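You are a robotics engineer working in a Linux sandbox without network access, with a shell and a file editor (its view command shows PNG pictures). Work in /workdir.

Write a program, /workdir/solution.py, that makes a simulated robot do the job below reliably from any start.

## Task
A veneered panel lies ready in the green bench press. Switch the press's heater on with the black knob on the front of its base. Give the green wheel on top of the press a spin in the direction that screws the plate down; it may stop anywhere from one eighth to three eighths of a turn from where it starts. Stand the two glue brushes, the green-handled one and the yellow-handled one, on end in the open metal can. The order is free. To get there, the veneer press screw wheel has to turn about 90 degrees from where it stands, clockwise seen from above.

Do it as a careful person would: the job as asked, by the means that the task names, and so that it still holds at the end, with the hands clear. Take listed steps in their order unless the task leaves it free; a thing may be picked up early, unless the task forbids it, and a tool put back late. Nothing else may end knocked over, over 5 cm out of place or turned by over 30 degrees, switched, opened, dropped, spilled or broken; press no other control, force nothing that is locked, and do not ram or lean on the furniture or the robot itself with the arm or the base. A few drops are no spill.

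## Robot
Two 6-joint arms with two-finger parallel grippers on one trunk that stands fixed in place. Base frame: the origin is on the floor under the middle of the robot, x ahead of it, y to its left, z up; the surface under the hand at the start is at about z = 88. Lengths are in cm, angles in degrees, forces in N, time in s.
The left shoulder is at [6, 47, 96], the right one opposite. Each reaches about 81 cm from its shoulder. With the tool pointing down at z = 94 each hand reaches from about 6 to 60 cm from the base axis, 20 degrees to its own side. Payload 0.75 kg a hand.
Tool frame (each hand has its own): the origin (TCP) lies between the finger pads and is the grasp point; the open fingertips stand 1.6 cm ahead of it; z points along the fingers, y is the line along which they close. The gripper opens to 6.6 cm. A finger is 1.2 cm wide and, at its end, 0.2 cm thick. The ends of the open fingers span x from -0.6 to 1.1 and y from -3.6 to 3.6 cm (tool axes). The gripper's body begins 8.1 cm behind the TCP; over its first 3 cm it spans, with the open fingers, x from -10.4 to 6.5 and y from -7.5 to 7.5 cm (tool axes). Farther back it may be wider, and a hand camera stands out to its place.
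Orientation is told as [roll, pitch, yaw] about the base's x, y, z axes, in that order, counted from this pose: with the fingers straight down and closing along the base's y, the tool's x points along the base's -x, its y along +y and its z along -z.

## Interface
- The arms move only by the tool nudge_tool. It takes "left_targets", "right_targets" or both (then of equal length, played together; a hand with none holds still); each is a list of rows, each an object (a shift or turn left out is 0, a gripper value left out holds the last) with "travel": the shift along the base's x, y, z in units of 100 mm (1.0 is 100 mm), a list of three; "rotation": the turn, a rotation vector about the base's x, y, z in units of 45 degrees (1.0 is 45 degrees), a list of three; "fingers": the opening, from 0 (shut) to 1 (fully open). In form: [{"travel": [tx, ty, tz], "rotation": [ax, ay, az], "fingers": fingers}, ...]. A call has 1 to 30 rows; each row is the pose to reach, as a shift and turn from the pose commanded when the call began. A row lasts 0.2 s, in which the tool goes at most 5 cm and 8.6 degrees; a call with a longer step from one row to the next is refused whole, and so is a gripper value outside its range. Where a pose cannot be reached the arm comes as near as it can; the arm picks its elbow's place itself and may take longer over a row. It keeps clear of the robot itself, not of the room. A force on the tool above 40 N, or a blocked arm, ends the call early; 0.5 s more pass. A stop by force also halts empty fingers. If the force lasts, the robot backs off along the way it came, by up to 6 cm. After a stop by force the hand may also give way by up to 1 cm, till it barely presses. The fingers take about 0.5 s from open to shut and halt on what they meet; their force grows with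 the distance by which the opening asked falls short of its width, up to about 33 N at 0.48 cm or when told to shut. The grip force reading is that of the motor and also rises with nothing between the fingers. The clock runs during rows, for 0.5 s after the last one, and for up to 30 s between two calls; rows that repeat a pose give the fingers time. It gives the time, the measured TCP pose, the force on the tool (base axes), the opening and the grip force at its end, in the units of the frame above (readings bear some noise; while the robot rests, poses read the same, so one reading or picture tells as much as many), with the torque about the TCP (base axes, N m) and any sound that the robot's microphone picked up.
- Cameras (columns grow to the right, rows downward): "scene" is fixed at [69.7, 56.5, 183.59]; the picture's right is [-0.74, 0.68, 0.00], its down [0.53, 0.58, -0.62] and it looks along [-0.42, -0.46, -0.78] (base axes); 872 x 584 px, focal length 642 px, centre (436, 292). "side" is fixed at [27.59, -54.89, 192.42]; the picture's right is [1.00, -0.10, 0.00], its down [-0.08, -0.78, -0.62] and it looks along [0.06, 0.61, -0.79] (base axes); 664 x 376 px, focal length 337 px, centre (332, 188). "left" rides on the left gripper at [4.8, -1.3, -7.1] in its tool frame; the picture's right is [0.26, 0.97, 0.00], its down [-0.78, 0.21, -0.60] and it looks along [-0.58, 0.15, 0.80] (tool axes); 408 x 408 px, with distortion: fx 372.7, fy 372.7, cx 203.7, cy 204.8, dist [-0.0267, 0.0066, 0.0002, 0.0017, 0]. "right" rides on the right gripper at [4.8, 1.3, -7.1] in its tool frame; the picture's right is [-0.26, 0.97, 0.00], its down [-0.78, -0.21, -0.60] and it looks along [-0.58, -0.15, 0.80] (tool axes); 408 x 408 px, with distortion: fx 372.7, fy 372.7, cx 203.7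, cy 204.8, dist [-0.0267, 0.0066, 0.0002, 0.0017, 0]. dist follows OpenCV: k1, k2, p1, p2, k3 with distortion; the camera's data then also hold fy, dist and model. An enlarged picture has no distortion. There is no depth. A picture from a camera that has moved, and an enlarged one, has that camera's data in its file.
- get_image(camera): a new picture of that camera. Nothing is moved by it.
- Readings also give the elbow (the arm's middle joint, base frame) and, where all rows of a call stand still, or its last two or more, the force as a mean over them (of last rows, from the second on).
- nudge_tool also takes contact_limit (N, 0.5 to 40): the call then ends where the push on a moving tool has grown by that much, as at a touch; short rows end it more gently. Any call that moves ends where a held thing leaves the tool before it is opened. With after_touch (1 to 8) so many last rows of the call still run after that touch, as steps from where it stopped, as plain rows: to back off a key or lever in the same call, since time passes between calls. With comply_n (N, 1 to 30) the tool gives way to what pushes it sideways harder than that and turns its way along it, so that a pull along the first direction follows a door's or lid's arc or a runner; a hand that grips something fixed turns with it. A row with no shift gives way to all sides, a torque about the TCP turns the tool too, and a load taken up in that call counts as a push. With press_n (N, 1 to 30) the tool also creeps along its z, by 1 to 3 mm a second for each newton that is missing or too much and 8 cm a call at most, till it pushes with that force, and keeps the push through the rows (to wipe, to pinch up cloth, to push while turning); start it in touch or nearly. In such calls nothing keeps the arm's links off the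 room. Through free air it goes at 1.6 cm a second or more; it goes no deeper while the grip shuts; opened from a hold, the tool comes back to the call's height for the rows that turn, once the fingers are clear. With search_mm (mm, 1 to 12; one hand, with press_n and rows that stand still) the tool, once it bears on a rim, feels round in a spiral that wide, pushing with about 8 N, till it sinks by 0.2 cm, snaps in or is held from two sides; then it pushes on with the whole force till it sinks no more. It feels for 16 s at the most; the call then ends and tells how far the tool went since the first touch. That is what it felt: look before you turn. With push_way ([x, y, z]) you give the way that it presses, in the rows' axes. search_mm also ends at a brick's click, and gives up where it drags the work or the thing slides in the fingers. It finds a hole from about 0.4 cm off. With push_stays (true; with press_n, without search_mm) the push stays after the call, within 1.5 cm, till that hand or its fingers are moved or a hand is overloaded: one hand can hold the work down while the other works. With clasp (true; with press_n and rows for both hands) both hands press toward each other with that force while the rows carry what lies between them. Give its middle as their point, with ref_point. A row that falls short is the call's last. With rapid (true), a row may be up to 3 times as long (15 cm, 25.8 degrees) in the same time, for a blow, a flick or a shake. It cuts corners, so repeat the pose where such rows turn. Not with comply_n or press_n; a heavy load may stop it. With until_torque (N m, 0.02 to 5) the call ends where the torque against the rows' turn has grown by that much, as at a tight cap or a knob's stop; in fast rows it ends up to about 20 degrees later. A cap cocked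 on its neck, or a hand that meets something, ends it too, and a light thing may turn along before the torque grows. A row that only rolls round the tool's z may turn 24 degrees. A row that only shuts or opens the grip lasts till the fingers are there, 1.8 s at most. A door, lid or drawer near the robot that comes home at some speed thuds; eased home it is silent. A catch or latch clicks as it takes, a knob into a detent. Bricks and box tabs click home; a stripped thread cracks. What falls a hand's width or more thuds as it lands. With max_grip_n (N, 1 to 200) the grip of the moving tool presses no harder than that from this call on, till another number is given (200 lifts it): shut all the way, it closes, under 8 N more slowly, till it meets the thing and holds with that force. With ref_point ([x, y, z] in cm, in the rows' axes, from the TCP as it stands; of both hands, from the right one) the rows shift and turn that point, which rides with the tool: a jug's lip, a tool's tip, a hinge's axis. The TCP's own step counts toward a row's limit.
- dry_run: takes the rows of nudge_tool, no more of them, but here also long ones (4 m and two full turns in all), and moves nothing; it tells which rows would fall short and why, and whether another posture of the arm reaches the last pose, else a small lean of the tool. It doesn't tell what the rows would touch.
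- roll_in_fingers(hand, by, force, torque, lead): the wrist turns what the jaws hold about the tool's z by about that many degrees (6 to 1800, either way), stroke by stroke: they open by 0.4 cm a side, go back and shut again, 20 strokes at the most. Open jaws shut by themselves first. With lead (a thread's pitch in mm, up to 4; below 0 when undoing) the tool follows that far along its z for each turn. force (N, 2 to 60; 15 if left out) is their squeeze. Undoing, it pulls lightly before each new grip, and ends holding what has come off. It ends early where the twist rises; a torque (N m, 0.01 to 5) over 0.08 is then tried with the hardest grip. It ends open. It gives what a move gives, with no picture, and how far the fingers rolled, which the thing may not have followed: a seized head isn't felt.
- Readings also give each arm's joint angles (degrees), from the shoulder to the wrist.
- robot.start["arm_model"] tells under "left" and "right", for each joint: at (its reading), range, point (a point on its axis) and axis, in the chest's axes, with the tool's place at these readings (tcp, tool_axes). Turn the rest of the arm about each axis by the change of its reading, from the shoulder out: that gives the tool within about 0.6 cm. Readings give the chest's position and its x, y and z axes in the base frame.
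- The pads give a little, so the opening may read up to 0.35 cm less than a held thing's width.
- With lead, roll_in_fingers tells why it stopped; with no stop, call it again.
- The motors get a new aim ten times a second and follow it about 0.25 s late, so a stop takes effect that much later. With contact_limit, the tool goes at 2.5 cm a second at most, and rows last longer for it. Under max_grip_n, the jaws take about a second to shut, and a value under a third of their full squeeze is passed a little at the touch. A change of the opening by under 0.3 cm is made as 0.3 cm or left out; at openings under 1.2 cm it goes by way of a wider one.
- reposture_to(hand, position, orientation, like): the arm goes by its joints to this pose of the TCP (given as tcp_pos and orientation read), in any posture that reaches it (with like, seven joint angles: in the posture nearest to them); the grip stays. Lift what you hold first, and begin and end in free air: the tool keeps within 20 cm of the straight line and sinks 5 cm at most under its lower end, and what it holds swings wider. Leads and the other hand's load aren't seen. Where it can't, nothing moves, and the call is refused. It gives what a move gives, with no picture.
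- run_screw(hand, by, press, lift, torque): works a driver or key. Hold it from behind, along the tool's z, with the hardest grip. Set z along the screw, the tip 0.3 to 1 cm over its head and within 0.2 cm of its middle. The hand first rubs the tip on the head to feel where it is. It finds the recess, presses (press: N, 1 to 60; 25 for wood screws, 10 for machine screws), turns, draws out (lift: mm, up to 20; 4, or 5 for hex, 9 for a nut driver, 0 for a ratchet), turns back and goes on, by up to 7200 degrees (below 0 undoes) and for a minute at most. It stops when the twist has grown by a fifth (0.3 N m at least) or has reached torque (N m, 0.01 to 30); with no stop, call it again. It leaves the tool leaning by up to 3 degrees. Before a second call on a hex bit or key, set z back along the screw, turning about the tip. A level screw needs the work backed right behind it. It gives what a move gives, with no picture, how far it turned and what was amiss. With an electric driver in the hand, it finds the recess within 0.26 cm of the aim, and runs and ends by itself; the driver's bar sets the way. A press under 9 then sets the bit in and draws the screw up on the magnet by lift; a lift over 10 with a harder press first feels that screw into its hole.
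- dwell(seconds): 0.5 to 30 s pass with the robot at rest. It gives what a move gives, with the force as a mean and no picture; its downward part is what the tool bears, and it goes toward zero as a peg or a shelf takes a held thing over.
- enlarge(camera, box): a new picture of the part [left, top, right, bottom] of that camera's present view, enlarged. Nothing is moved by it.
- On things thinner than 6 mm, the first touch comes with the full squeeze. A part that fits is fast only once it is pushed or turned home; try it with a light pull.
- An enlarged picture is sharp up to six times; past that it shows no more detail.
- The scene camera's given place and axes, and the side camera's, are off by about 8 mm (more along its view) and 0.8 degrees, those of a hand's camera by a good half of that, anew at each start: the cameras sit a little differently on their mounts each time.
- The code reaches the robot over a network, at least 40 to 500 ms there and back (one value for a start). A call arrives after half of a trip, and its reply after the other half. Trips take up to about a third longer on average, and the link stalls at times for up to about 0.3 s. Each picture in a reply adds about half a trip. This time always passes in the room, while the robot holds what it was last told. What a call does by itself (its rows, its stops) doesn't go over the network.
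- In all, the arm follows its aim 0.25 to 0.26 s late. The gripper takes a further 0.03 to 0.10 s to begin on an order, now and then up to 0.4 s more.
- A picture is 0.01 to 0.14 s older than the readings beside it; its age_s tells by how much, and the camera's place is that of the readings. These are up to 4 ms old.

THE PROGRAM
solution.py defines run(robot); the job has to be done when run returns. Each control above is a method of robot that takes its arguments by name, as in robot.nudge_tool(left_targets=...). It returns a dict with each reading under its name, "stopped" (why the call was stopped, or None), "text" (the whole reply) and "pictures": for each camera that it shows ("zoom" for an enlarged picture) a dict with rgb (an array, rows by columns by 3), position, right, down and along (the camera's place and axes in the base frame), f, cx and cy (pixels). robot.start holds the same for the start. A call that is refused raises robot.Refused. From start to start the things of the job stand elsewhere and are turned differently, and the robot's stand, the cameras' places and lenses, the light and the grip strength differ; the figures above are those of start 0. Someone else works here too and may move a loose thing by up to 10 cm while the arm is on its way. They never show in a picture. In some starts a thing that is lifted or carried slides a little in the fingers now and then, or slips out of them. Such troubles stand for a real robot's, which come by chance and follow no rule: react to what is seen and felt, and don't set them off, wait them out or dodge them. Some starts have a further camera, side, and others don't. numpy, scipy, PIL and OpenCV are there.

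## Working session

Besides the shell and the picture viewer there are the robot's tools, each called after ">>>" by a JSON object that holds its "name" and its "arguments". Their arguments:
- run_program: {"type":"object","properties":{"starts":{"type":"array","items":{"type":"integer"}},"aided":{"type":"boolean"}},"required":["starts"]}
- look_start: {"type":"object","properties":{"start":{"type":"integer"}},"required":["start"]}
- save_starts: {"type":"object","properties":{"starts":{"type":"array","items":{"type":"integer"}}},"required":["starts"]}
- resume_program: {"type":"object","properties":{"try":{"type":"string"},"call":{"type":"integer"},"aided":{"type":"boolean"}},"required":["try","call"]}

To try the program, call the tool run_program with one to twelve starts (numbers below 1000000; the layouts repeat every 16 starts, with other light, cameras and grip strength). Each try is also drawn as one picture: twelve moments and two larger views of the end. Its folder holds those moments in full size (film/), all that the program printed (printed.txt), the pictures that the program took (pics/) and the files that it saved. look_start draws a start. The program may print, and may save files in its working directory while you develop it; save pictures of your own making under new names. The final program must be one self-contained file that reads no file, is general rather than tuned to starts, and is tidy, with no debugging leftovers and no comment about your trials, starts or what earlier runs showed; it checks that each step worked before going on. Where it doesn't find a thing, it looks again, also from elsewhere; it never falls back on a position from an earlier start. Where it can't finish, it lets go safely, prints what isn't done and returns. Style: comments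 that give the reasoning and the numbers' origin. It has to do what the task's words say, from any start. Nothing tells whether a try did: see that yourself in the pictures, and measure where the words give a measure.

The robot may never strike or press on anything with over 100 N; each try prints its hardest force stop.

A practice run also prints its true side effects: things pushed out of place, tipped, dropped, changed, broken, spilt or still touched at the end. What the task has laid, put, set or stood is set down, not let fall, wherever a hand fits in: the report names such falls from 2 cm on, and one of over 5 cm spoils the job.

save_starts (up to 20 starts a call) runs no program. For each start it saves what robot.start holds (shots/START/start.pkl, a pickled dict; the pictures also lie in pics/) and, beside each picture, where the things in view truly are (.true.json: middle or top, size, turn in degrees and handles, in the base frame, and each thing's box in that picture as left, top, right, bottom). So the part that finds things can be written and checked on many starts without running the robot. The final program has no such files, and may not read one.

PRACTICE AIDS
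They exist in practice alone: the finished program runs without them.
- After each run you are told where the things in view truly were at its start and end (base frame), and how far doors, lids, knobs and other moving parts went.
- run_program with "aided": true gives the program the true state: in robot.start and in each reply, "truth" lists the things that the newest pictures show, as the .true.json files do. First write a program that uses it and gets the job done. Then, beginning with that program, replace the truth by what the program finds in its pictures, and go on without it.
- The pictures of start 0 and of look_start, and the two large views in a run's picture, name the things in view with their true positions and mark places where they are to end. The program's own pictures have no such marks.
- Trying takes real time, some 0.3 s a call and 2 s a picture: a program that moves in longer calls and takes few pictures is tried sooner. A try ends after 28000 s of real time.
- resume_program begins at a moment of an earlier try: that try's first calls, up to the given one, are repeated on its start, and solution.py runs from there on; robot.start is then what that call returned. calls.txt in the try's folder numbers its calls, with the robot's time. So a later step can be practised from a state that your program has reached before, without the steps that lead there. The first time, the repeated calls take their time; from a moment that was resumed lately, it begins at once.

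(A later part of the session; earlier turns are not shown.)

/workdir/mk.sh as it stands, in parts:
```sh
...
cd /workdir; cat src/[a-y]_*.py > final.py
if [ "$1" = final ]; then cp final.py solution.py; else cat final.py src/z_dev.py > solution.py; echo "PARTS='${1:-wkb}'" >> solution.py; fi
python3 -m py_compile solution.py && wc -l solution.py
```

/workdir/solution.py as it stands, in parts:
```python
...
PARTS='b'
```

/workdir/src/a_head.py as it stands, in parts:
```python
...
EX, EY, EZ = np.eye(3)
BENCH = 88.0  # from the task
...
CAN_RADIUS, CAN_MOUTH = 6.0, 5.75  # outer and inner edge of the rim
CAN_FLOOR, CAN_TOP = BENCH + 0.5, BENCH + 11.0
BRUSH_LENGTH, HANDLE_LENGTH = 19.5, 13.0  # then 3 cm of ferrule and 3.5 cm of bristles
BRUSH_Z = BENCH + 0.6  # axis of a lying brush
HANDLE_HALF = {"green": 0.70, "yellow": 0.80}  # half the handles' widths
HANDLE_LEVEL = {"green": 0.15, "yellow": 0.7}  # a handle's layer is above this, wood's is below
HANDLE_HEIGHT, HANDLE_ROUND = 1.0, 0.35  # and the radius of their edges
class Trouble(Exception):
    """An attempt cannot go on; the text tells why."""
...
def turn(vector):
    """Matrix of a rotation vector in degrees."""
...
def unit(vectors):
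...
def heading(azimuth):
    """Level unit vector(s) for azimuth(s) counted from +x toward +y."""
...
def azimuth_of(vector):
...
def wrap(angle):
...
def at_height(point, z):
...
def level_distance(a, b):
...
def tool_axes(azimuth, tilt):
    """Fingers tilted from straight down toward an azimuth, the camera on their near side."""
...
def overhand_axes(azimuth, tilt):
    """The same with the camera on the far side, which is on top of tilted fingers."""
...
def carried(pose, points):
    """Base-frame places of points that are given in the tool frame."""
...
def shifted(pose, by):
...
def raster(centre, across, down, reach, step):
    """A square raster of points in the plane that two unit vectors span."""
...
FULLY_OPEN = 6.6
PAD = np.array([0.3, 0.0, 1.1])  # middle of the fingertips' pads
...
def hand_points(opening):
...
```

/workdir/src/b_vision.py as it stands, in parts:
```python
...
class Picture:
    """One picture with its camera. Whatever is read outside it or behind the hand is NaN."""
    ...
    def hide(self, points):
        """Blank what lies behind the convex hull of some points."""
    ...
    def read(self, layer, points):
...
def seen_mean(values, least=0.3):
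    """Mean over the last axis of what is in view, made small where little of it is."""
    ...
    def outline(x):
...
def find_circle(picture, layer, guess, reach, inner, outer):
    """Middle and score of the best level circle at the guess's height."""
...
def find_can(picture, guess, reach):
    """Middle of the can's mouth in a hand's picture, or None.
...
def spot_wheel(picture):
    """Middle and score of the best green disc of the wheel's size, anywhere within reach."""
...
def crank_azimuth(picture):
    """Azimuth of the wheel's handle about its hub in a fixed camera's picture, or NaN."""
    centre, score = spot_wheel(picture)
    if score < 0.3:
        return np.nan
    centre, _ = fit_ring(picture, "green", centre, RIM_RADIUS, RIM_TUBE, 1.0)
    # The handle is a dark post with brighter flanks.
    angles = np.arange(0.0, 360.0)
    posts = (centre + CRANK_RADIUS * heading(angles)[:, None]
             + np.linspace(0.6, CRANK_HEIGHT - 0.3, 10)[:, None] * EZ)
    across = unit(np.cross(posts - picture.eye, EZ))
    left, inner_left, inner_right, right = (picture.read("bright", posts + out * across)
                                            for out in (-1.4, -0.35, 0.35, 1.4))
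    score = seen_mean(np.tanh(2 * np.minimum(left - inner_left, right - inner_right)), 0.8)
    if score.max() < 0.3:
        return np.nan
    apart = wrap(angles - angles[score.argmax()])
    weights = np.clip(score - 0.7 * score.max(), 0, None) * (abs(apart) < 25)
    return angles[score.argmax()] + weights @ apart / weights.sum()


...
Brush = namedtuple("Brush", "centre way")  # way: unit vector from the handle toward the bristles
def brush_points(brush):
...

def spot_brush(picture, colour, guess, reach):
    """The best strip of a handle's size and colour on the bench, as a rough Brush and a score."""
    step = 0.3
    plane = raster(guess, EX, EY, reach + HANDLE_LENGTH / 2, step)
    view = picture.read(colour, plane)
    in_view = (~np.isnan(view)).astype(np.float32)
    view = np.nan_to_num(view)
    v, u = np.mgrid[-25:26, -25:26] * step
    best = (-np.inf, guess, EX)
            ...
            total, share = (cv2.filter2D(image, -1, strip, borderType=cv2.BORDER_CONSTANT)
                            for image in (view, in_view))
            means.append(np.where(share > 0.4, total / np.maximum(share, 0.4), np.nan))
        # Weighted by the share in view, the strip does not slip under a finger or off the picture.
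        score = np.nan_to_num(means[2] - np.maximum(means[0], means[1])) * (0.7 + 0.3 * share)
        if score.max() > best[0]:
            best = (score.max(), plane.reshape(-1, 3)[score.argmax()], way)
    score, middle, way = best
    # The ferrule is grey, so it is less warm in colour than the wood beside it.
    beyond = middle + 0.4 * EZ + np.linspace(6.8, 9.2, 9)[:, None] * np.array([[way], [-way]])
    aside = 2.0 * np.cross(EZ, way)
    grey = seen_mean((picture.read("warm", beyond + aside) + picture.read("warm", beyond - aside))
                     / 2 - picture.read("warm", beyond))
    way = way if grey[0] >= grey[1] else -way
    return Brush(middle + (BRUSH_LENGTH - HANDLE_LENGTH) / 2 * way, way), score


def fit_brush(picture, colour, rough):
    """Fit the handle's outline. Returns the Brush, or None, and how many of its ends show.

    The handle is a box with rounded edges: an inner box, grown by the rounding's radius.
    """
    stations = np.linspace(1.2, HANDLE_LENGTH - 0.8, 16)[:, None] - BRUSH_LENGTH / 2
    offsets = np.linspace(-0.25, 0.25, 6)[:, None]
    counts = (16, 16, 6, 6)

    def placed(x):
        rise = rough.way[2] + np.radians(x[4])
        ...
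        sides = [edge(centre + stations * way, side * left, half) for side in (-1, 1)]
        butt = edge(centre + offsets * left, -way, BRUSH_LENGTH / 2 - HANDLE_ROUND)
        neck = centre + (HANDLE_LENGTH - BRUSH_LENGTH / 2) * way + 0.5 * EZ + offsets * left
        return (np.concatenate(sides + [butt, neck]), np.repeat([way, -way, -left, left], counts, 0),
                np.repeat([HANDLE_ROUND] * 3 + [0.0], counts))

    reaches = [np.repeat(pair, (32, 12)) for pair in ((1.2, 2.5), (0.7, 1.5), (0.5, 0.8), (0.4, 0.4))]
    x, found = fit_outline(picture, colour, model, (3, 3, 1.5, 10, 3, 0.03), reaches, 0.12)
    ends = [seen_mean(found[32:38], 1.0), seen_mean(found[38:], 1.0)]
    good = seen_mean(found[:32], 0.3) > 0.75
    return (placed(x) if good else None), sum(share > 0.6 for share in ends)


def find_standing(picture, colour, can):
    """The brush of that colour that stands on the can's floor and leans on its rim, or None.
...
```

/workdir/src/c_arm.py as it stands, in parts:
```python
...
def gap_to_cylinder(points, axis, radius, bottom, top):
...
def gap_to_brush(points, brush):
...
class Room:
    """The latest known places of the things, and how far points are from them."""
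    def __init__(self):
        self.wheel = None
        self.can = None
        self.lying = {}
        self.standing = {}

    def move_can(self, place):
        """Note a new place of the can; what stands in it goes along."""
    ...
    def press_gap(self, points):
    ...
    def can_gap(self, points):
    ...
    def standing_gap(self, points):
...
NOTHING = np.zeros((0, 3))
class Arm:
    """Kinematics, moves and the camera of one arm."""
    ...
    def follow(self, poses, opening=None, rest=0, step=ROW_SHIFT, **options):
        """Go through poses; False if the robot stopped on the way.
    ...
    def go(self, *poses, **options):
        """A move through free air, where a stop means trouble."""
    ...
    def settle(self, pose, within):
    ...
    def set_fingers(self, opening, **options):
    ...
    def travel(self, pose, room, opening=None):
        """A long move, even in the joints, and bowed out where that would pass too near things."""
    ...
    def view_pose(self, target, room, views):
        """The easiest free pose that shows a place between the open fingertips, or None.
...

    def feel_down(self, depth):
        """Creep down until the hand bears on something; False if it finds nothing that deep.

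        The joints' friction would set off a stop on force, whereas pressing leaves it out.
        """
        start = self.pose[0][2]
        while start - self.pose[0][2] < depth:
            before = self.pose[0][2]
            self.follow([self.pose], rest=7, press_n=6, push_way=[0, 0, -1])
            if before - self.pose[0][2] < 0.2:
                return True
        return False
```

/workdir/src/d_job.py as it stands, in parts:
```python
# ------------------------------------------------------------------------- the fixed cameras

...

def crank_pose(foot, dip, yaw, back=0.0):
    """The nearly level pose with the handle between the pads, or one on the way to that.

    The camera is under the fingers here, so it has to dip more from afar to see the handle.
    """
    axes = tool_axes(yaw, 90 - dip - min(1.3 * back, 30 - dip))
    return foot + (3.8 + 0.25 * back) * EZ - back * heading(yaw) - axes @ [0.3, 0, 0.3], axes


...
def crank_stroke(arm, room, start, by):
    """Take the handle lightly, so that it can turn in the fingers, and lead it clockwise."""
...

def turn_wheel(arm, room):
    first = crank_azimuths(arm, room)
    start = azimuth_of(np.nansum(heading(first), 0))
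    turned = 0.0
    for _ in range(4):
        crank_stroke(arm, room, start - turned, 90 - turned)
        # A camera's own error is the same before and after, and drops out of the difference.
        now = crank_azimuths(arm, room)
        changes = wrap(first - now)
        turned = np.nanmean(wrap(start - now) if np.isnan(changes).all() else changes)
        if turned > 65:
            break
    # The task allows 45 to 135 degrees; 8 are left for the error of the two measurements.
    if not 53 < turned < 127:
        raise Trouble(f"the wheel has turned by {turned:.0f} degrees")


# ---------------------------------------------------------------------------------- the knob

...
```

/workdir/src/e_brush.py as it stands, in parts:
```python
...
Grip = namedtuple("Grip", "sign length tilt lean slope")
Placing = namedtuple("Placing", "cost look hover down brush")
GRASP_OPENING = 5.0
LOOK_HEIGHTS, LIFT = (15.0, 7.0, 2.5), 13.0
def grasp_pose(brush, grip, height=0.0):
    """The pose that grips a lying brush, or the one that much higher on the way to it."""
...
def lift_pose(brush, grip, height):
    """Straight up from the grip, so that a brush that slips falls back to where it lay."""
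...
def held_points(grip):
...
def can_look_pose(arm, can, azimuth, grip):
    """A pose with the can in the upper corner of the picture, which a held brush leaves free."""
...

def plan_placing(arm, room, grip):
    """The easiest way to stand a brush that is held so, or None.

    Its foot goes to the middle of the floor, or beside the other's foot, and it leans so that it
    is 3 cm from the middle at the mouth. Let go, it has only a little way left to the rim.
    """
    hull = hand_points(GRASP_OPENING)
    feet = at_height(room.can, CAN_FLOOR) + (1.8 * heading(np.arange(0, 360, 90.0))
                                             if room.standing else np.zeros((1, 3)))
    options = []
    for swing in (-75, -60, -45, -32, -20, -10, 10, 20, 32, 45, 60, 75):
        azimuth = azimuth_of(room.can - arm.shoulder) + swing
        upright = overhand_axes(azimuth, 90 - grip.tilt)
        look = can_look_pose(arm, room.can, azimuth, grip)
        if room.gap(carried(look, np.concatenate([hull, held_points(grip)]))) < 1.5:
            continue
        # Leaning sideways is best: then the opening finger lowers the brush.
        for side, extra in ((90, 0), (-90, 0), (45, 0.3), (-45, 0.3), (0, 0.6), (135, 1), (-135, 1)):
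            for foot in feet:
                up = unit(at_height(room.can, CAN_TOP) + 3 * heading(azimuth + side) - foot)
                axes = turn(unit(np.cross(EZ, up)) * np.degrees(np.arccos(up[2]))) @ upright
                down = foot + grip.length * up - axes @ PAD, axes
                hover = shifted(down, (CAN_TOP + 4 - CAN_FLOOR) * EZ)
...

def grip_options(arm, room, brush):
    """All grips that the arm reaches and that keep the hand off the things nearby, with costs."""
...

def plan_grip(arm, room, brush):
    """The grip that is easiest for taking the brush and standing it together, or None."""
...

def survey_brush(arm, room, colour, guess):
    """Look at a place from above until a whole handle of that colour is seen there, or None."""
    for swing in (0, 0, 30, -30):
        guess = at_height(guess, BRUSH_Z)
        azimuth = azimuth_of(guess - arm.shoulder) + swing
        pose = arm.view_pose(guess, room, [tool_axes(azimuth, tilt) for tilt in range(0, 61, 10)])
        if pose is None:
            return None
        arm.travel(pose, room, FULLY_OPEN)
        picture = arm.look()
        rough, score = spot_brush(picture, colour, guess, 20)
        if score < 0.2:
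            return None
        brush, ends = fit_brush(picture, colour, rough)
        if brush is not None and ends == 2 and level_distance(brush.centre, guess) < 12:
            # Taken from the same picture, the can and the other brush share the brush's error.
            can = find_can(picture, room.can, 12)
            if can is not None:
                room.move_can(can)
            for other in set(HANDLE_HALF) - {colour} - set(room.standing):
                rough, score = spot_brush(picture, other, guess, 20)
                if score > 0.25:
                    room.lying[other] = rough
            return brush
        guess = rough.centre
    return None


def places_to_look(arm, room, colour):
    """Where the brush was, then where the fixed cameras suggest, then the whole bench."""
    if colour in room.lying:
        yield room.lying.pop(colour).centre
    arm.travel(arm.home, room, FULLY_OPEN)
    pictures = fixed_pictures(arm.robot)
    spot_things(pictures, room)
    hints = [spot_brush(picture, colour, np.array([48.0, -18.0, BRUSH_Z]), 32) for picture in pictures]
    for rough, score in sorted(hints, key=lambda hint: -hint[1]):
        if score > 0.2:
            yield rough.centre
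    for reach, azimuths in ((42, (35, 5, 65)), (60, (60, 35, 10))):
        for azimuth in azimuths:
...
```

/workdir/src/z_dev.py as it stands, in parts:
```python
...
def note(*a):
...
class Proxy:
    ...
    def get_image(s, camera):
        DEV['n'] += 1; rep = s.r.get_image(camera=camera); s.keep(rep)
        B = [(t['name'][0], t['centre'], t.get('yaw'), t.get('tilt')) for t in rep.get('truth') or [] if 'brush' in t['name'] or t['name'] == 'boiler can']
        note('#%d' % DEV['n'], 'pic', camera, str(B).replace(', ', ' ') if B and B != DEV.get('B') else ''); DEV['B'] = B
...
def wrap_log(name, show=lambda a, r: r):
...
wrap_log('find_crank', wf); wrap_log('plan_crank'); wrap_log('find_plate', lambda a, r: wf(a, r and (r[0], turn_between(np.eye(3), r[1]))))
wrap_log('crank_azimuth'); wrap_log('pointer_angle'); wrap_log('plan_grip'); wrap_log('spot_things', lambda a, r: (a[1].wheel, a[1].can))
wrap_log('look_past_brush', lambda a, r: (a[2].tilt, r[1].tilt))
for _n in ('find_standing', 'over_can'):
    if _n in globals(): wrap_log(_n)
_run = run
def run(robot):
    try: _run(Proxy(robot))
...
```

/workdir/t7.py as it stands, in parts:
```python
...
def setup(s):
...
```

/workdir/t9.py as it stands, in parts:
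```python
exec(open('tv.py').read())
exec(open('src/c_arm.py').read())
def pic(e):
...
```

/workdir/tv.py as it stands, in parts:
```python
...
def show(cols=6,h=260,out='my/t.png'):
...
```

```bash
cd /workdir && cp -r src src_016 && python3 - <<'E'
import re
def sub(path, old, new):
    s=open(path).read(); assert s.count(old)==1,(path,old[:60],s.count(old)); open(path,'w').write(s.replace(old,new))
V='src/b_vision.py'
sub(V,'''def spot_brush(picture, colour, guess, reach):''','''def reversed_brush(brush):
    """The same handle with the bristles at its other end."""
    return Brush(brush.centre - (BRUSH_LENGTH - HANDLE_LENGTH) * brush.way, -brush.way)


def pointed_brush(picture, brush):
    """The brush with its bristles at the ferrule's end, and how sure that is, from 0 to 2.

    The grey ferrule is some 0.45 less warm than the wood beside it; past the butt there is only
    wood. Either end tells the direction, and an end that is hidden has no vote.
    """
    along = HANDLE_LENGTH - BRUSH_LENGTH / 2 + np.linspace(0.5, 2.5, 9)[:, None]
    aside = 2.0 * np.cross(EZ, brush.way)
    votes = []
    for centre, way in (brush, reversed_brush(brush)):
        ferrule = centre + 0.4 * EZ + along * way
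        wood = np.fmax(picture.read("warm", ferrule + aside), picture.read("warm", ferrule - aside))
        votes.append(seen_mean(np.sign(wood - picture.read("warm", ferrule) - 0.2), 1.0))
    return (brush if votes[0] >= votes[1] else reversed_brush(brush)), abs(votes[0] - votes[1])


def spot_brush(picture, colour, guess, reach):''')
s=open(V).read()
a=s.index("    # The ferrule is grey, so it is less warm"); b=s.index("def fit_brush")
s=s[:a]+'''    brush = Brush(middle + (BRUSH_LENGTH - HANDLE_LENGTH) / 2 * way, way)
    return pointed_brush(picture, brush)[0], score


'''+s[b:]
s=s.replace('''    """Fit the handle's outline. Returns the Brush, or None, and how many of its ends show.
''','''    """The Brush that fits the handle's outline, or None unless both sides and an end show.
''').replace('''    ends = [seen_mean(found[32:38], 1.0), seen_mean(found[38:], 1.0)]
    good = seen_mean(found[:32], 0.3) > 0.75
    return (placed(x) if good else None), sum(share > 0.6 for share in ends)
''','''    end_shows = max(seen_mean(found[32:38], 1.0), seen_mean(found[38:], 1.0)) > 0.6
    return placed(x) if end_shows and seen_mean(found[:32], 0.3) > 0.75 else None
''')
s=s.rstrip('\n')+'\n\n\n'
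open(V,'w').write(s)

A='src/c_arm.py'
sub(A,'''        self.can = None
        self.lying = {}
        self.standing = {}
''','''        self.crank_start = None  # azimuth of the wheel's handle in each camera, before it is turned
        self.can = None
        self.lying = {}
        self.standing = {}
        self.seen_standing = set()
''')
sub(A,'''    def feel_down(self, depth):''','''    def withdraw(self):
        """Loosen the grip and leave whatever the hand is near, back along the fingers."""
        self.load = NOTHING
        self.set_fingers(max(self.opening, 3.3), max_grip_n=200)
        place, axes = self.pose
        self.follow([(place - 8 * axes[:, 2] + 2 * EZ, axes)], step=1.5)

    def feel_down(self, depth):''')

J='src/d_job.py'
s=open(J).read()
a=s.index("# ------------------------------------------------------------------------- the fixed cameras"); b=s.index("def crank_pose(")
s=s[:a]+'''# -------------------------------------------------------------------------- the whole bench

def fixed_pictures(robot):
    return {name: Picture(robot.get_image(camera=name)["pictures"][name])
            for name in ("scene", "side") if name in robot.start["pictures"]}


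def overviews(arm, room):
    """Pictures by camera: the fixed ones, these with the arm out of their way, then the hand's."""
    yield fixed_pictures(arm.robot)
    arm.travel(arm.home, room, FULLY_OPEN)
    yield fixed_pictures(arm.robot)
    for azimuth in arm.mirror * np.array([25, 55, 0]):
        place = arm.shoulder + 36 * heading(azimuth) + 44 * EZ  # higher than anything on the bench
        arm.travel((place, overhand_axes(azimuth, 80)), room, FULLY_OPEN)
        yield {arm.side: arm.look()}


def agreed(findings, least_score):
    """Mean of the best-scoring place and of those that agree with it, or None."""
    best, best_score = max(findings, key=lambda entry: entry[1])
    if best_score < least_score:
        return None
    return np.mean([place for place, score in findings
                    if score >= least_score and level_distance(place, best) < 7], 0)


def spot_can(pictures, room):
    """Search all over the bench within reach for the can's dark mouth, and note its rough place."""
    can = agreed([find_circle(picture, "dark", np.array([48.0, -5.0, CAN_TOP]), 36,
                              CAN_MOUTH - 0.5, CAN_MOUTH + 0.2)
                  for picture in pictures.values()], 0.55)
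    if can is not None:
        room.move_can(can)


def spot_things(arm, room):
    """Rough places of the press and the can, which the arms have to keep clear of."""
    for pictures in overviews(arm, room):
        if room.wheel is None:
            room.wheel = agreed([spot_wheel(picture) for picture in pictures.values()], 0.3)
        if room.can is None:
            spot_can(pictures, room)
        if room.wheel is not None and room.can is not None:
            return
    raise Trouble("the press is not seen" if room.wheel is None else "the can is not seen")


# --------------------------------------------------------------------------------- the wheel

def wheel_state(arm, room):
    """Azimuth of the wheel's handle, and how far clockwise it has come since it was first seen."""
    for pictures in overviews(arm, room):
        now = {name: crank_azimuth(picture) for name, picture in pictures.items()}
        now = {name: azimuth for name, azimuth in now.items() if azimuth is not None}
        if not now:
            continue
        first = room.crank_start = room.crank_start or now
        start, azimuth = (azimuth_of(heading(list(seen.values())).sum(0)) for seen in (first, now))
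        # A camera's own error is the same before and after, and drops out of the difference.
        changes = [wrap(first[name] - now[name]) for name in now if name in first]
        return azimuth, np.mean(changes or wrap(start - azimuth))
    raise Trouble("the wheel's handle is not seen")


'''+s[b:]
a=s.index("def turn_wheel("); b=s.index("# ---------------------------------------------------------------------------------- the knob")
s=s[:a]+'''def turn_wheel(arm, room):
    azimuth, turned = wheel_state(arm, room)
    if turned < 62:
        crank_stroke(arm, room, azimuth, 90 - turned)
        azimuth, turned = wheel_state(arm, room)
    # The task allows 45 to 135 degrees; the rest is left for the error of the two measurements.
    if not 62 <= turned < 125:
        raise Trouble(f"it has turned by {turned:.0f} degrees")


'''+s[b:]
open(J,'w').write(s.rstrip('\n')+'\n\n\n')
sub(V,'''in a fixed camera's picture, or NaN."""''','''in a picture from above, or None."""''')
sub(V,'''    if score < 0.3:
        return np.nan''','''    if score < 0.3:
        return None''')
sub(V,'''    if score.max() < 0.3:
        return np.nan''','''    if score.max() < 0.3:
        return None''')

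B='src/e_brush.py'
s=open(B).read()
s=s.replace('Placing = namedtuple("Placing", "cost look hover down brush")','Placing = namedtuple("Placing", "cost azimuth look hover inside down brush")')
a=s.index("def plan_placing("); b=s.index("def grip_options(")
s=s[:a]+'''def plan_placing(arm, room, grip, azimuths=None):
    """The easiest way to stand a brush that is held so, or None.

    The can's floor is slippery: a foot slides off when the brush leans by more than about 18
    degrees. So the brush goes in near the middle and is then set against the rim, with its foot
    on the same side, where it leans by 9 degrees.
    """
    hull = hand_points(GRASP_OPENING)
    if azimuths is None:
        swings = np.array([-75, -60, -45, -32, -20, -10, 10, 20, 32, 45, 60, 75])
        azimuths = azimuth_of(room.can - arm.shoulder) + swings
    # Leaning sideways is best, since the opening finger then lowers the brush. Leaning far away
    # from the hand is the last choice, for fingers that would otherwise have to point upward.
    stands = ((90, 2.9, 0), (-90, 2.9, 0), (45, 2.9, 0.4), (-45, 2.9, 0.4), (0, 2.9, 0.8),
              (135, 2.9, 1), (-135, 2.9, 1), (0, -1.0, 4))
    options = []
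    for azimuth in azimuths:
        upright = overhand_axes(azimuth, 90 - grip.tilt)
        look = can_look_pose(arm, room.can, azimuth, grip)
        if room.gap(carried(look, np.concatenate([hull, held_points(grip)]))) < 1.5:
            continue
        for side, foot_out, stand_cost in stands:
            outward = heading(azimuth + side)
            foot = at_height(room.can, CAN_FLOOR) + foot_out * outward
            up = unit(room.can + 4.6 * outward - foot)
            axes = turn(unit(np.cross(EZ, up)) * np.degrees(np.arccos(up[2]))) @ upright
            down = foot + grip.length * up - axes @ PAD, axes
            inside = shifted(down, 3.5 * EZ - 2.0 * outward * (foot_out > 0))
            hover = shifted(inside, (CAN_TOP - CAN_FLOOR + 0.5) * EZ)
            strain = arm.strain(look, hover, down)
            if strain == np.inf:
                continue
            low, middle, high = (carried(pose, hull) for pose in (down, inside, hover))
            gap = min(room.can_gap(low), low[:, 2].min() - BENCH - 4,
                      room.press_gap(np.concatenate([low, high])) - 2)
            if gap < 0.7:
                continue
            brush = Brush(foot + BRUSH_LENGTH / 2 * up, -grip.sign * up)
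            swept = np.concatenate([brush_points(brush) + pose[0] - down[0]
                                    for pose in (down, inside, shifted(inside, 5 * EZ), hover)])
            hand_gap = room.standing_gap(np.concatenate([low, low - 6 * axes[:, 2], middle]))
            # Its top should stay out of the way to a brush that is still to be taken, and it should
            # not be carried toward the bench's edge, where it could fall to the floor.
            free = min((level_distance(foot + BRUSH_LENGTH * up, other.centre)
                        for other in room.lying.values()), default=np.inf)
            cost = (strain + stand_cost + 1.5 * max(0, 2.5 - gap) + 2 * max(0, 3 - hand_gap)
                    + 1.5 * max(0, 2.5 - room.standing_gap(swept)) + 0.15 * max(0, 22 - free)
                    + 0.06 * max(0, room.can[0] - look[0][0]))
            options.append(Placing(cost, azimuth, look, hover, inside, down, brush))
    return min(options, key=lambda placing: placing.cost, default=None)


'''+s[b:]
a=s.index("def survey_brush(")
s=s[:a]+'''def survey_brush(arm, room, colour, guess):
    """Look at a place from above, and from other sides if need be, for that brush; or None."""
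    for swing in (0, 0, 30, -30, 60, -60):
        guess = at_height(guess, BRUSH_Z)
        azimuth = azimuth_of(guess - arm.shoulder) + swing
        pose = arm.view_pose(guess, room, [tool_axes(azimuth, tilt) for tilt in range(0, 61, 10)])
        if pose is None:
            continue
        arm.travel(pose, room, FULLY_OPEN)
        picture = arm.look()
        # Taken from the same picture, the can and the other brush share this brush's error.
        can = find_can(picture, room.can, 12)
        if can is not None:
            room.move_can(can)
        mouth = (room.can if can is None else can) + CAN_RADIUS * heading(np.arange(0, 360, 20.0))
        picture.hide(np.concatenate([mouth, mouth - (CAN_TOP - BENCH) * EZ]))
        for other in set(HANDLE_HALF) - {colour} - set(room.standing):
            rough, score = spot_brush(picture, other, guess, 20)
            if score > 0.25:
                room.lying[other] = rough
        rough, score = spot_brush(picture, colour, guess, 20)
        if score < 0.2:
            return None
        brush = fit_brush(picture, colour, rough)
        if brush is not None and abs(brush.centre[2] - BRUSH_Z) < 3:
            brush, sureness = pointed_brush(picture, brush)
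            if sureness > 0.6 and level_distance(brush.centre, guess) < 12:
                return brush
        guess = rough.centre
    return None


def places_to_look(arm, room, colour):
    """Where the brush was, then where the fixed cameras suggest, then the whole bench."""
    if colour in room.lying:
        yield room.lying.pop(colour).centre
    arm.travel(arm.home, room, FULLY_OPEN)
    pictures = fixed_pictures(arm.robot)
    spot_can(pictures, room)
    hints = [spot_brush(picture, colour, np.array([48.0, -18.0, BRUSH_Z]), 32)
             for picture in pictures.values()]
    for rough, score in sorted(hints, key=lambda hint: -hint[1]):
        if score > 0.2:
            yield rough.centre
    for reach, azimuths in ((42, (35, 5, 65)), (60, (60, 35, 10))):
        for azimuth in azimuths:
            yield arm.shoulder + reach * heading(arm.mirror * azimuth)


def find_brush(arm, room, colour):
    for guess in places_to_look(arm, room, colour):
        brush = survey_brush(arm, room, colour, guess)
        if brush is not None:
            room.standing.pop(colour, None)
            return brush
    raise Trouble("it is not seen on the bench")


def holds(arm):
    return 0.6 < arm.opening < 2.4  # handles and ferrules are 1.4 to 1.8 cm wide


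def see_again(arm, colour, brush, doubt):
    """The brush as the hand sees it now, or None if it lies farther off than doubt explains."""
    picture, rough = arm.look(), brush
    if doubt > 4:  # too far for the outline alone to find its way
        rough = spot_brush(picture, colour, at_height(brush.centre, BRUSH_Z), 8)[0]
        rough = rough if rough.way @ brush.way > 0 else reversed_brush(rough)
    seen = fit_brush(picture, colour, rough)
    if (seen is None or level_distance(seen.centre, brush.centre) > doubt
            or seen.way @ brush.way < np.cos(np.radians(15))):
        return None
    return seen


def pick_brush(arm, room, colour, brush, grip):
    """Come down on the brush, looking at it all the way, grip it and lift it."""
    arm.travel(grasp_pose(brush, grip, LOOK_HEIGHTS[0]), room, FULLY_OPEN)
    for height, doubt in zip(LOOK_HEIGHTS + (0,), (7.0, 3.5, 2.5, 2.0)):
        if height == 0:
            arm.settle(grasp_pose(brush, grip, 2.0), 0.4)
            arm.feel_down(5.0)
        elif height < LOOK_HEIGHTS[0]:
            arm.go(grasp_pose(brush, grip, height), opening=GRASP_OPENING, step=2.0)
        seen = see_again(arm, colour, brush, doubt)
        if seen is None:
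            arm.go(*[grasp_pose(brush, grip, above) for above in LOOK_HEIGHTS[::-1]
                     if above >= height], step=2.0)
            raise Trouble("it does not lie where it was seen")
        brush = seen
    # The lower of the wide open fingers touches first, so the hand sinks again as they narrow.
    arm.set_fingers(2.6)
    arm.feel_down(1.5)
    arm.set_fingers(0)
    if not holds(arm):
        arm.set_fingers(GRASP_OPENING)
        arm.go(lift_pose(brush, grip, LIFT))
        raise Trouble("the fingers missed it")
    arm.load = held_points(grip)
    arm.go(lift_pose(brush, grip, LIFT), step=1.5)


def lay_back(arm, room, brush, grip):
    """Put the held brush down where it was taken from."""
    arm.travel(lift_pose(brush, grip, LIFT), room)
    arm.feel_down(LIFT + 3)
    arm.set_fingers(GRASP_OPENING)
    arm.load = NOTHING
    arm.go(lift_pose(brush, grip, LIFT))


def look_past_brush(arm, colour, grip):
    """A picture with the held brush blanked, and the grip with the tilt that it has now.

    The brush can only swing between the pads. The camera looks along it, so the place where the
    handle's colour ends tells the angle, however the brush has slid lengthwise.
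    """
    if not holds(arm):
        raise Trouble("it slipped out of the fingers")
    picture = arm.look()
    tilts = grip.tilt + np.arange(-45.0, 40.0)
    end = [grip.length - (BRUSH_LENGTH - HANDLE_LENGTH) * (grip.sign > 0), 0, HANDLE_HEIGHT / 2]
    points = np.array([PAD - turn(EY * tilt) @ end for tilt in tilts])
    points = points + np.linspace(-0.4, 0.4, 5)[:, None, None] * EY
    levels = np.fmax.reduce(picture.read(colour, carried(arm.pose, points)), 0)
    shows = np.sign(levels - HANDLE_LEVEL[colour])
    steps = [seen_mean(shows[k:k + 6], 1.0) - seen_mean(shows[k - 4:k], 1.0)
             for k in range(4, len(tilts) - 6)]
    if max(steps) > 1.4:
        grip = grip._replace(tilt=tilts[4 + np.argmax(steps)] - 0.5)
    arm.load = held_points(grip)
    picture.hide(carried(arm.pose, arm.load))
    return picture, grip


def grey_around(picture, place):
    """Whether the grey inside of the can shows around a place, rather than the warm wood."""
    warm = picture.read("warm", raster(place, EX, EY, 3.5, 0.25)).ravel()
    return seen_mean(np.sign(0.3 - warm), 0.03) > 0.2


def aim_at_can(arm, room, colour, grip, tried):
    """Look at the can from a side not yet tried, and plan from what is seen.

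    Returns the Placing, or None where another look is needed, and the grip as it is now.
    """
    placing = plan_placing(arm, room, grip, tried=tried) or plan_placing(arm, room, grip)
    if placing is None:
        raise Trouble("the can is out of reach")
    arm.travel(placing.look, room)
    picture, grip = look_past_brush(arm, colour, grip)
    can = find_can(picture, room.can, 12)
    if can is None:
        tried.append(placing.azimuth)
        spot_can(fixed_pictures(arm.robot), room)
        return None, grip
    moved = level_distance(can, room.can) > 4
    room.move_can(can)
    return (None if moved else plan_placing(arm, room, grip, [placing.azimuth])), grip


def lower_into_can(arm, room, colour, grip, placing):
    """Bring the brush's foot to the can's floor; False, and over the can again, if that fails."""
    place, axes = arm.pose
    hover = placing.hover
    arm.go((at_height((place + hover[0]) / 2, max(place[2], hover[0][2]) + 1), axes), hover)
    picture, now = look_past_brush(arm, colour, grip)
    if abs(now.tilt - grip.tilt) > 8 or not grey_around(picture, room.can):
        return False
    # By touch past the rim, which is 4 cm under the foot.
    if not arm.feel_down(6.0) and arm.follow([placing.inside], step=1.0):
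        picture, _ = look_past_brush(arm, colour, grip)
        if grey_around(picture, at_height(room.can, CAN_FLOOR + 3.5)):
            beside = shifted(placing.down, 3.0 * EZ)
            arm.follow([beside], step=0.5)
            arm.settle(beside, 0.6)
            if arm.feel_down(7.0):
                return True
    arm.go((at_height(arm.pose[0], hover[0][2]), hover[1]), step=1.5)
    return False


def let_go(arm, up):
    """Lower the brush onto the rim with the opening finger, then draw back from it."""
    arm.follow([shifted(arm.pose, 0.6 * EZ)])  # else the arm sags by that once the brush is free
    place, axes = arm.pose
    for opening in (2.2, 3.2, 4.4, 5.5, FULLY_OPEN):
        arm.set_fingers(opening)
    arm.load = NOTHING
    place = place + 1.2 * axes[:, 1] * (axes[:, 1] @ unit(at_height(up, 0)))
    arm.follow([(place, axes), (place - 2.5 * axes[:, 2], axes)], step=0.5)
    arm.follow([(place - 7 * axes[:, 2] + rise * EZ, axes) for rise in (0, 9)], step=2.0)


def stand_brush(arm, room, colour, grip):
    """Carry the held brush to the can and stand it in there."""
    tried = []
    for _ in range(6):
        placing, grip = aim_at_can(arm, room, colour, grip, tried)
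        if placing is not None and lower_into_can(arm, room, colour, grip, placing):
            if not holds(arm):
                raise Trouble("it slipped out of the fingers")
            let_go(arm, -grip.sign * placing.brush.way)
            room.standing[colour] = placing.brush
            return
    raise Trouble("it cannot be brought into the can")


def see_into_can(arm, room):
    """Note which brushes stand in the can; look from other sides while one is missed there."""
    room.seen_standing = set()
    for swing in (20, -20, 50, -50):
        azimuth = azimuth_of(room.can - arm.shoulder) + swing
        views = [overhand_axes(azimuth, tilt) for tilt in (40, 50, 60, 70)]
        pose = arm.view_pose(room.can, room, views)
        if pose is None:
            continue
        arm.travel(pose, room, FULLY_OPEN)
        picture = arm.look()
        can = find_can(picture, room.can, 12)
        if can is None:
            spot_can(fixed_pictures(arm.robot), room)
            continue
        room.move_can(can)
        for colour in set(HANDLE_HALF) - room.seen_standing:
            brush = find_standing(picture, colour, can)
            if brush is not None:
                room.standing[colour] = Brush(brush.centre + room.can - can, brush.way)
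                room.seen_standing.add(colour)
                room.lying.pop(colour, None)
        if room.seen_standing == set(room.standing):
            return


def move_brush(arm, room, colour):
    """Stand one brush in the can, unless it has been seen standing there."""
    if colour in room.standing and colour not in room.seen_standing:
        see_into_can(arm, room)
    if colour in room.seen_standing:
        return
    brush = find_brush(arm, room, colour)
    grip = plan_grip(arm, room, brush)
    try:
        if grip is None:
            raise Trouble(f"the {arm.side} hand has no grip for it")
        pick_brush(arm, room, colour, brush, grip)
        stand_brush(arm, room, colour, grip)
    except Trouble:
        room.lying[colour] = brush
        if len(arm.load):
            arm.set_fingers(0)
            if holds(arm):
                lay_back(arm, room, brush, grip)
            else:  # it fell under the hand: onto the bench, or into the can
                room.lying[colour] = Brush(at_height(arm.pose[0], BRUSH_Z), brush.way)
                arm.withdraw()
                see_into_can(arm, room)
        raise
    see_into_can(arm, room)
    if colour not in room.seen_standing:
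        raise Trouble("it is not seen standing in the can")


# ------------------------------------------------------------------------------------ the job

def achieved(name, step, arms, room):
    """Try a step with each of these arms in turn until it works, and park the arm after it."""
    for arm, following in zip(arms, arms[1:] + [None]):
        done = False
        try:
            step(arm, room)
            done = True
        except (Trouble, arm.robot.Refused) as trouble:
            print(f"Trouble in {name}: {trouble}")
            arm.withdraw()
        if done or following is not arm:
            arm.park(room)
        if done:
            return True
    return False


def run(robot):
    left, right, room = Arm(robot, "left"), Arm(robot, "right"), Room()
    achieved("finding the press and the can", spot_things, [left, right], room)
    done = {}
    for name, step, tries in (("turning the wheel", turn_wheel, 5),
                              ("switching the heater on", switch_heater, 3)):
        done[name] = room.wheel is not None and achieved(name, step, [left] * tries, room)
    # The second round finds nothing to do, unless a brush was in the other's way or came out again.
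    names = {colour: f"standing the {colour} brush in the can" for colour in HANDLE_HALF}
    for colour in list(names) * 2:
        if room.can is not None and colour not in room.seen_standing:
            step = functools.partial(move_brush, colour=colour)
            achieved(names[colour], step, [right] * 4 + [left] * 2, room)
    done.update({name: colour in room.seen_standing for colour, name in names.items()})
    undone = [name for name in done if not done[name]]
    print("Not done: " + ", ".join(undone) if undone else "The whole job is done.")
'''
s=s.replace('''def plan_placing(arm, room, grip, azimuths=None):''','''def plan_placing(arm, room, grip, azimuths=None, tried=()):''').replace('''        if room.gap(carried(look, np.concatenate([hull, held_points(grip)]))) < 1.5:
''','''        if (any(abs(azimuth - other) < 15 for other in tried)
                or room.gap(carried(look, np.concatenate([hull, held_points(grip)]))) < 1.5):
''')
open(B,'w').write(s)
sub(A,'''    def feel_down(self, depth):''','''    def park(self, room):
        """Back to where the arm started; if the way is barred, it stays clear where it is."""
        try:
            if np.linalg.norm(self.pose[0] - self.home[0]) > 3:
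                self.travel(self.home, room, FULLY_OPEN)
        except Trouble:
            self.withdraw()

    def feel_down(self, depth):''')

Z='src/z_dev.py'
s=open(Z).read()
s=s.replace("wrap_log('spot_things', lambda a, r: (a[1].wheel, a[1].can))","wrap_log('spot_things', lambda a, r: (a[1].wheel, a[1].can)); wrap_log('spot_can', lambda a, r: a[1].can); wrap_log('wheel_state'); wrap_log('pointed_brush', lambda a, r: r[1])")
s=s.replace("('find_standing', 'over_can')","('find_standing', 'grey_around', 'lower_into_can')")
s=s.replace("(t['name'][0], t['centre'], t.get('yaw'), t.get('tilt'))","(t['name'][0], t['centre'], t.get('yaw'), t.get('tilt'), round(t['foot_top_z'][1] - t['foot_top_z'][0], 1))")
s=s.replace("_run = run\n","""_print = print
def print(*a): note('PRINT', *a); _print(*a)
_achieved = achieved
def achieved(name, *a):
    if ('wheel' in name and 'w' not in PARTS) or ('heater' in name and 'k' not in PARTS) or ('brush' in name and 'b' not in PARTS): return True
    return _achieved(name, *a)
_let_go = let_go
def let_go(arm, up):
    arm.look(); _let_go(arm, up)
_aim = aim_at_can
def aim_at_can(arm, room, *a):
    p, g = _aim(arm, room, *a)
    note('    aim ->', p and 'az %.0f cost %.1f centre-can %s' % (p.azimuth, p.cost, (p.brush.centre - room.can)[:2])); return p, g
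_run = run
""")
open(Z,'w').write(s)
E
./mk.sh b; cat t7.py
```

```text
1522 solution.py
import pickle,json,glob,time,sys
exec(open('final.py').read()); np.set_printoptions(precision=1,suppress=True,linewidth=200)
def load(s):
    d=pickle.load(open(f'shots/{s}/start.pkl','rb')); T={}
    for f in glob.glob(f'shots/{s}/pics/*.true.json'):
        for t in json.load(open(f))['things']: T[t['name']]=t
    return d,T
def setup(s):
    d,T=load(s)
    class R: start=d
    room=Room(); room.wheel=at_height(T['veneer press screw wheel']['pivot'],WHEEL_Z); room.can=at_height(T['boiler can']['centre'],CAN_TOP)
    for c,n in (('green','glue brush'),('yellow','hide glue brush')): room.lying[c]=Brush(np.array(T[n]['centre']),-heading(T[n]['yaw']))
    return R,room,T
if __name__=='__main__':
  for s in range(16):
    R,room,T=setup(s); arm=Arm(R,'right'); t=time.time(); r2=Room()
    spot_things([Picture(R.start['pictures'][c]) for c in ('scene','side')],r2); o='%2d %s %s %.1fs'%(s,(r2.wheel-room.wheel)[:2],(r2.can-room.can)[:2],time.time()-t)
    for c in ('green','yellow'):
        t=time.time(); b=room.lying.pop(c); g=plan_grip(arm,room,b)
        if g is None: o+=' NONE'; continue
        p=plan_placing(arm,room,g); room.standing[c]=p.brush; vp=arm.view_pose(room.can,room,[overhand_axes(azimuth_of(room.can-arm.shoulder)+20,t) for t in (40,50,60,70)])
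        o+=' | %d %.1f t%d l%d s%.1f place %.1f view %d %.1fs'%(*g,p.cost,np.degrees(np.arccos(-vp[1][2,2])),time.time()-t)
    print(o)
```

```bash
cd /workdir && cat > t18.py <<'E'
exec(open('t7.py').read().split("if __name__")[0])
from multiprocessing import Pool
def one(a):
    s,k=a
    R,room,T=setup(s); arms={h:Arm(R,h) for h in ('right','left')}; rng=np.random.default_rng(s*100+k); o='%2d/%d'%(s,k)
    edge=room.wheel[0]-43
    if k:
        for _ in range(200):
            d=heading(rng.uniform(0,360))*rng.uniform(5,10); w=rng.integers(3); L=dict(room.lying); can=room.can
            if w==2: can=can+d
            else: c=('green','yellow')[w]; L[c]=Brush(L[c].centre+d,turn(EZ*rng.uniform(-20,20))@L[c].way)
            P=[brush_points(b) for b in L.values()]
            if can[0]-6<edge or room.press_gap((can-9*EZ)[None])<7: continue
            if any(p[:,0].min()<edge or gap_to_cylinder(p,can,6,0,99)<1.5 or room.press_gap(p)<2 for p in P) or gap_to_brush(P[0],L['yellow'])<1.5: continue
            room.lying,room.can=L,can; o+=' moved %s'%'gyc'[w]; break
    bad=False
    for c in ('green','yellow'):
        b=room.lying.pop(c); t=time.time()
        for h,arm in arms.items():
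            g=plan_grip(arm,room,b)
            if g is not None: break
        if g is None: o+=' NONE %s %s can %s'%(b.centre,b.way,room.can); bad=True; room.lying[c]=b; continue
        p=plan_placing(arm,room,g); room.standing[c]=p.brush; bad|=h=='left'
        o+=' | %s %d %.1f t%d l%d s%.1f place %.1f az%.0f side%.0f %.0fs'%(h[0],*g,p.cost,p.azimuth,wrap(azimuth_of(p.brush.centre-room.can)-p.azimuth),time.time()-t)
    return o,bad or k==0
with Pool() as P:
    R=P.map(one,[(s,k) for k in range(8) for s in range(16)])
for o,b in R:
    if b: print(o)
E
nproc; time python3 t18.py
```

```text
2
 0/0 | r -1 14.5 t30 l0 s1.1 place 1.3 az105 side90 1s | r -1 14.5 t20 l0 s0.9 place 1.0 az90 side-90 1s
 1/0 | r -1 14.5 t30 l0 s1.1 place 1.1 az80 side90 0s | r 1 14.5 t20 l0 s0.9 place 1.4 az68 side-90 1s
 2/0 | r 1 14.5 t20 l20 s0.9 place 1.0 az93 side90 1s | r 1 14.5 t20 l0 s0.9 place 1.4 az68 side-90 1s
 3/0 | r -1 14.5 t30 l0 s1.1 place 0.5 az117 side90 1s | r -1 14.5 t20 l0 s0.9 place 0.5 az117 side-90 1s
 4/0 | r 1 14.5 t10 l-10 s0.0 place 0.9 az113 side-45 1s | r 1 16.5 t30 l0 s1.1 place 0.6 az113 side90 1s
 5/0 | r -1 14.5 t30 l10 s1.1 place 0.9 az98 side90 1s | r 1 14.5 t20 l0 s0.9 place 1.3 az73 side-90 1s
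 6/0 | r -1 14.5 t20 l20 s0.9 place 1.1 az84 side-90 0s | r 1 14.5 t30 l0 s1.1 place 0.8 az99 side90 1s
 7/0 | r -1 14.5 t30 l0 s1.1 place 0.8 az111 side90 0s | r 1 14.5 t20 l0 s0.9 place 1.1 az83 side-90 1s
 8/0 | r 1 16.5 t30 l10 s1.1 place 0.8 az101 side90 1s | r 1 14.5 t20 l-10 s0.9 place 0.7 az101 side-90 1s
 9/0 | r 1 14.5 t20 l-10 s0.9 place 0.6 az107 side90 0s | r 1 14.5 t30 l0 s1.1 place 1.1 az92 side-90 1s
10/0 | r 1 14.5 t30 l0 s1.1 place 1.4 az82 side90 1s | r -1 14.5 t20 l0 s0.9 place 1.3 az69 side-90 1s
11/0 | r -1 14.5 t30 l0 s1.1 place 1.0 az86 side90 1s | r 1 14.5 t20 l0 s0.9 place 1.3 az74 side-90 1s
12/0 | r 1 14.5 t20 l-10 s0.9 place 1.3 az108 side-90 1s | r 1 16.5 t30 l0 s1.1 place 0.7 az108 side90 1s
13/0 | r 1 14.5 t30 l0 s1.1 place 0.7 az109 side90 1s | r 1 14.5 t20 l-10 s0.4 place 1.1 az81 side-90 1s
14/0 | r -1 14.5 t30 l0 s1.1 place 0.7 az103 side90 1s | r 1 14.5 t20 l0 s0.9 place 1.1 az90 side-90 1s
15/0 | r 1 14.5 t30 l0 s1.1 place 0.5 az113 side90 1s | r -1 14.5 t20 l0 s0.9 place 0.5 az113 side-90 1s
real	1m33.614s
user	2m59.561s
sys	0m3.603s
```

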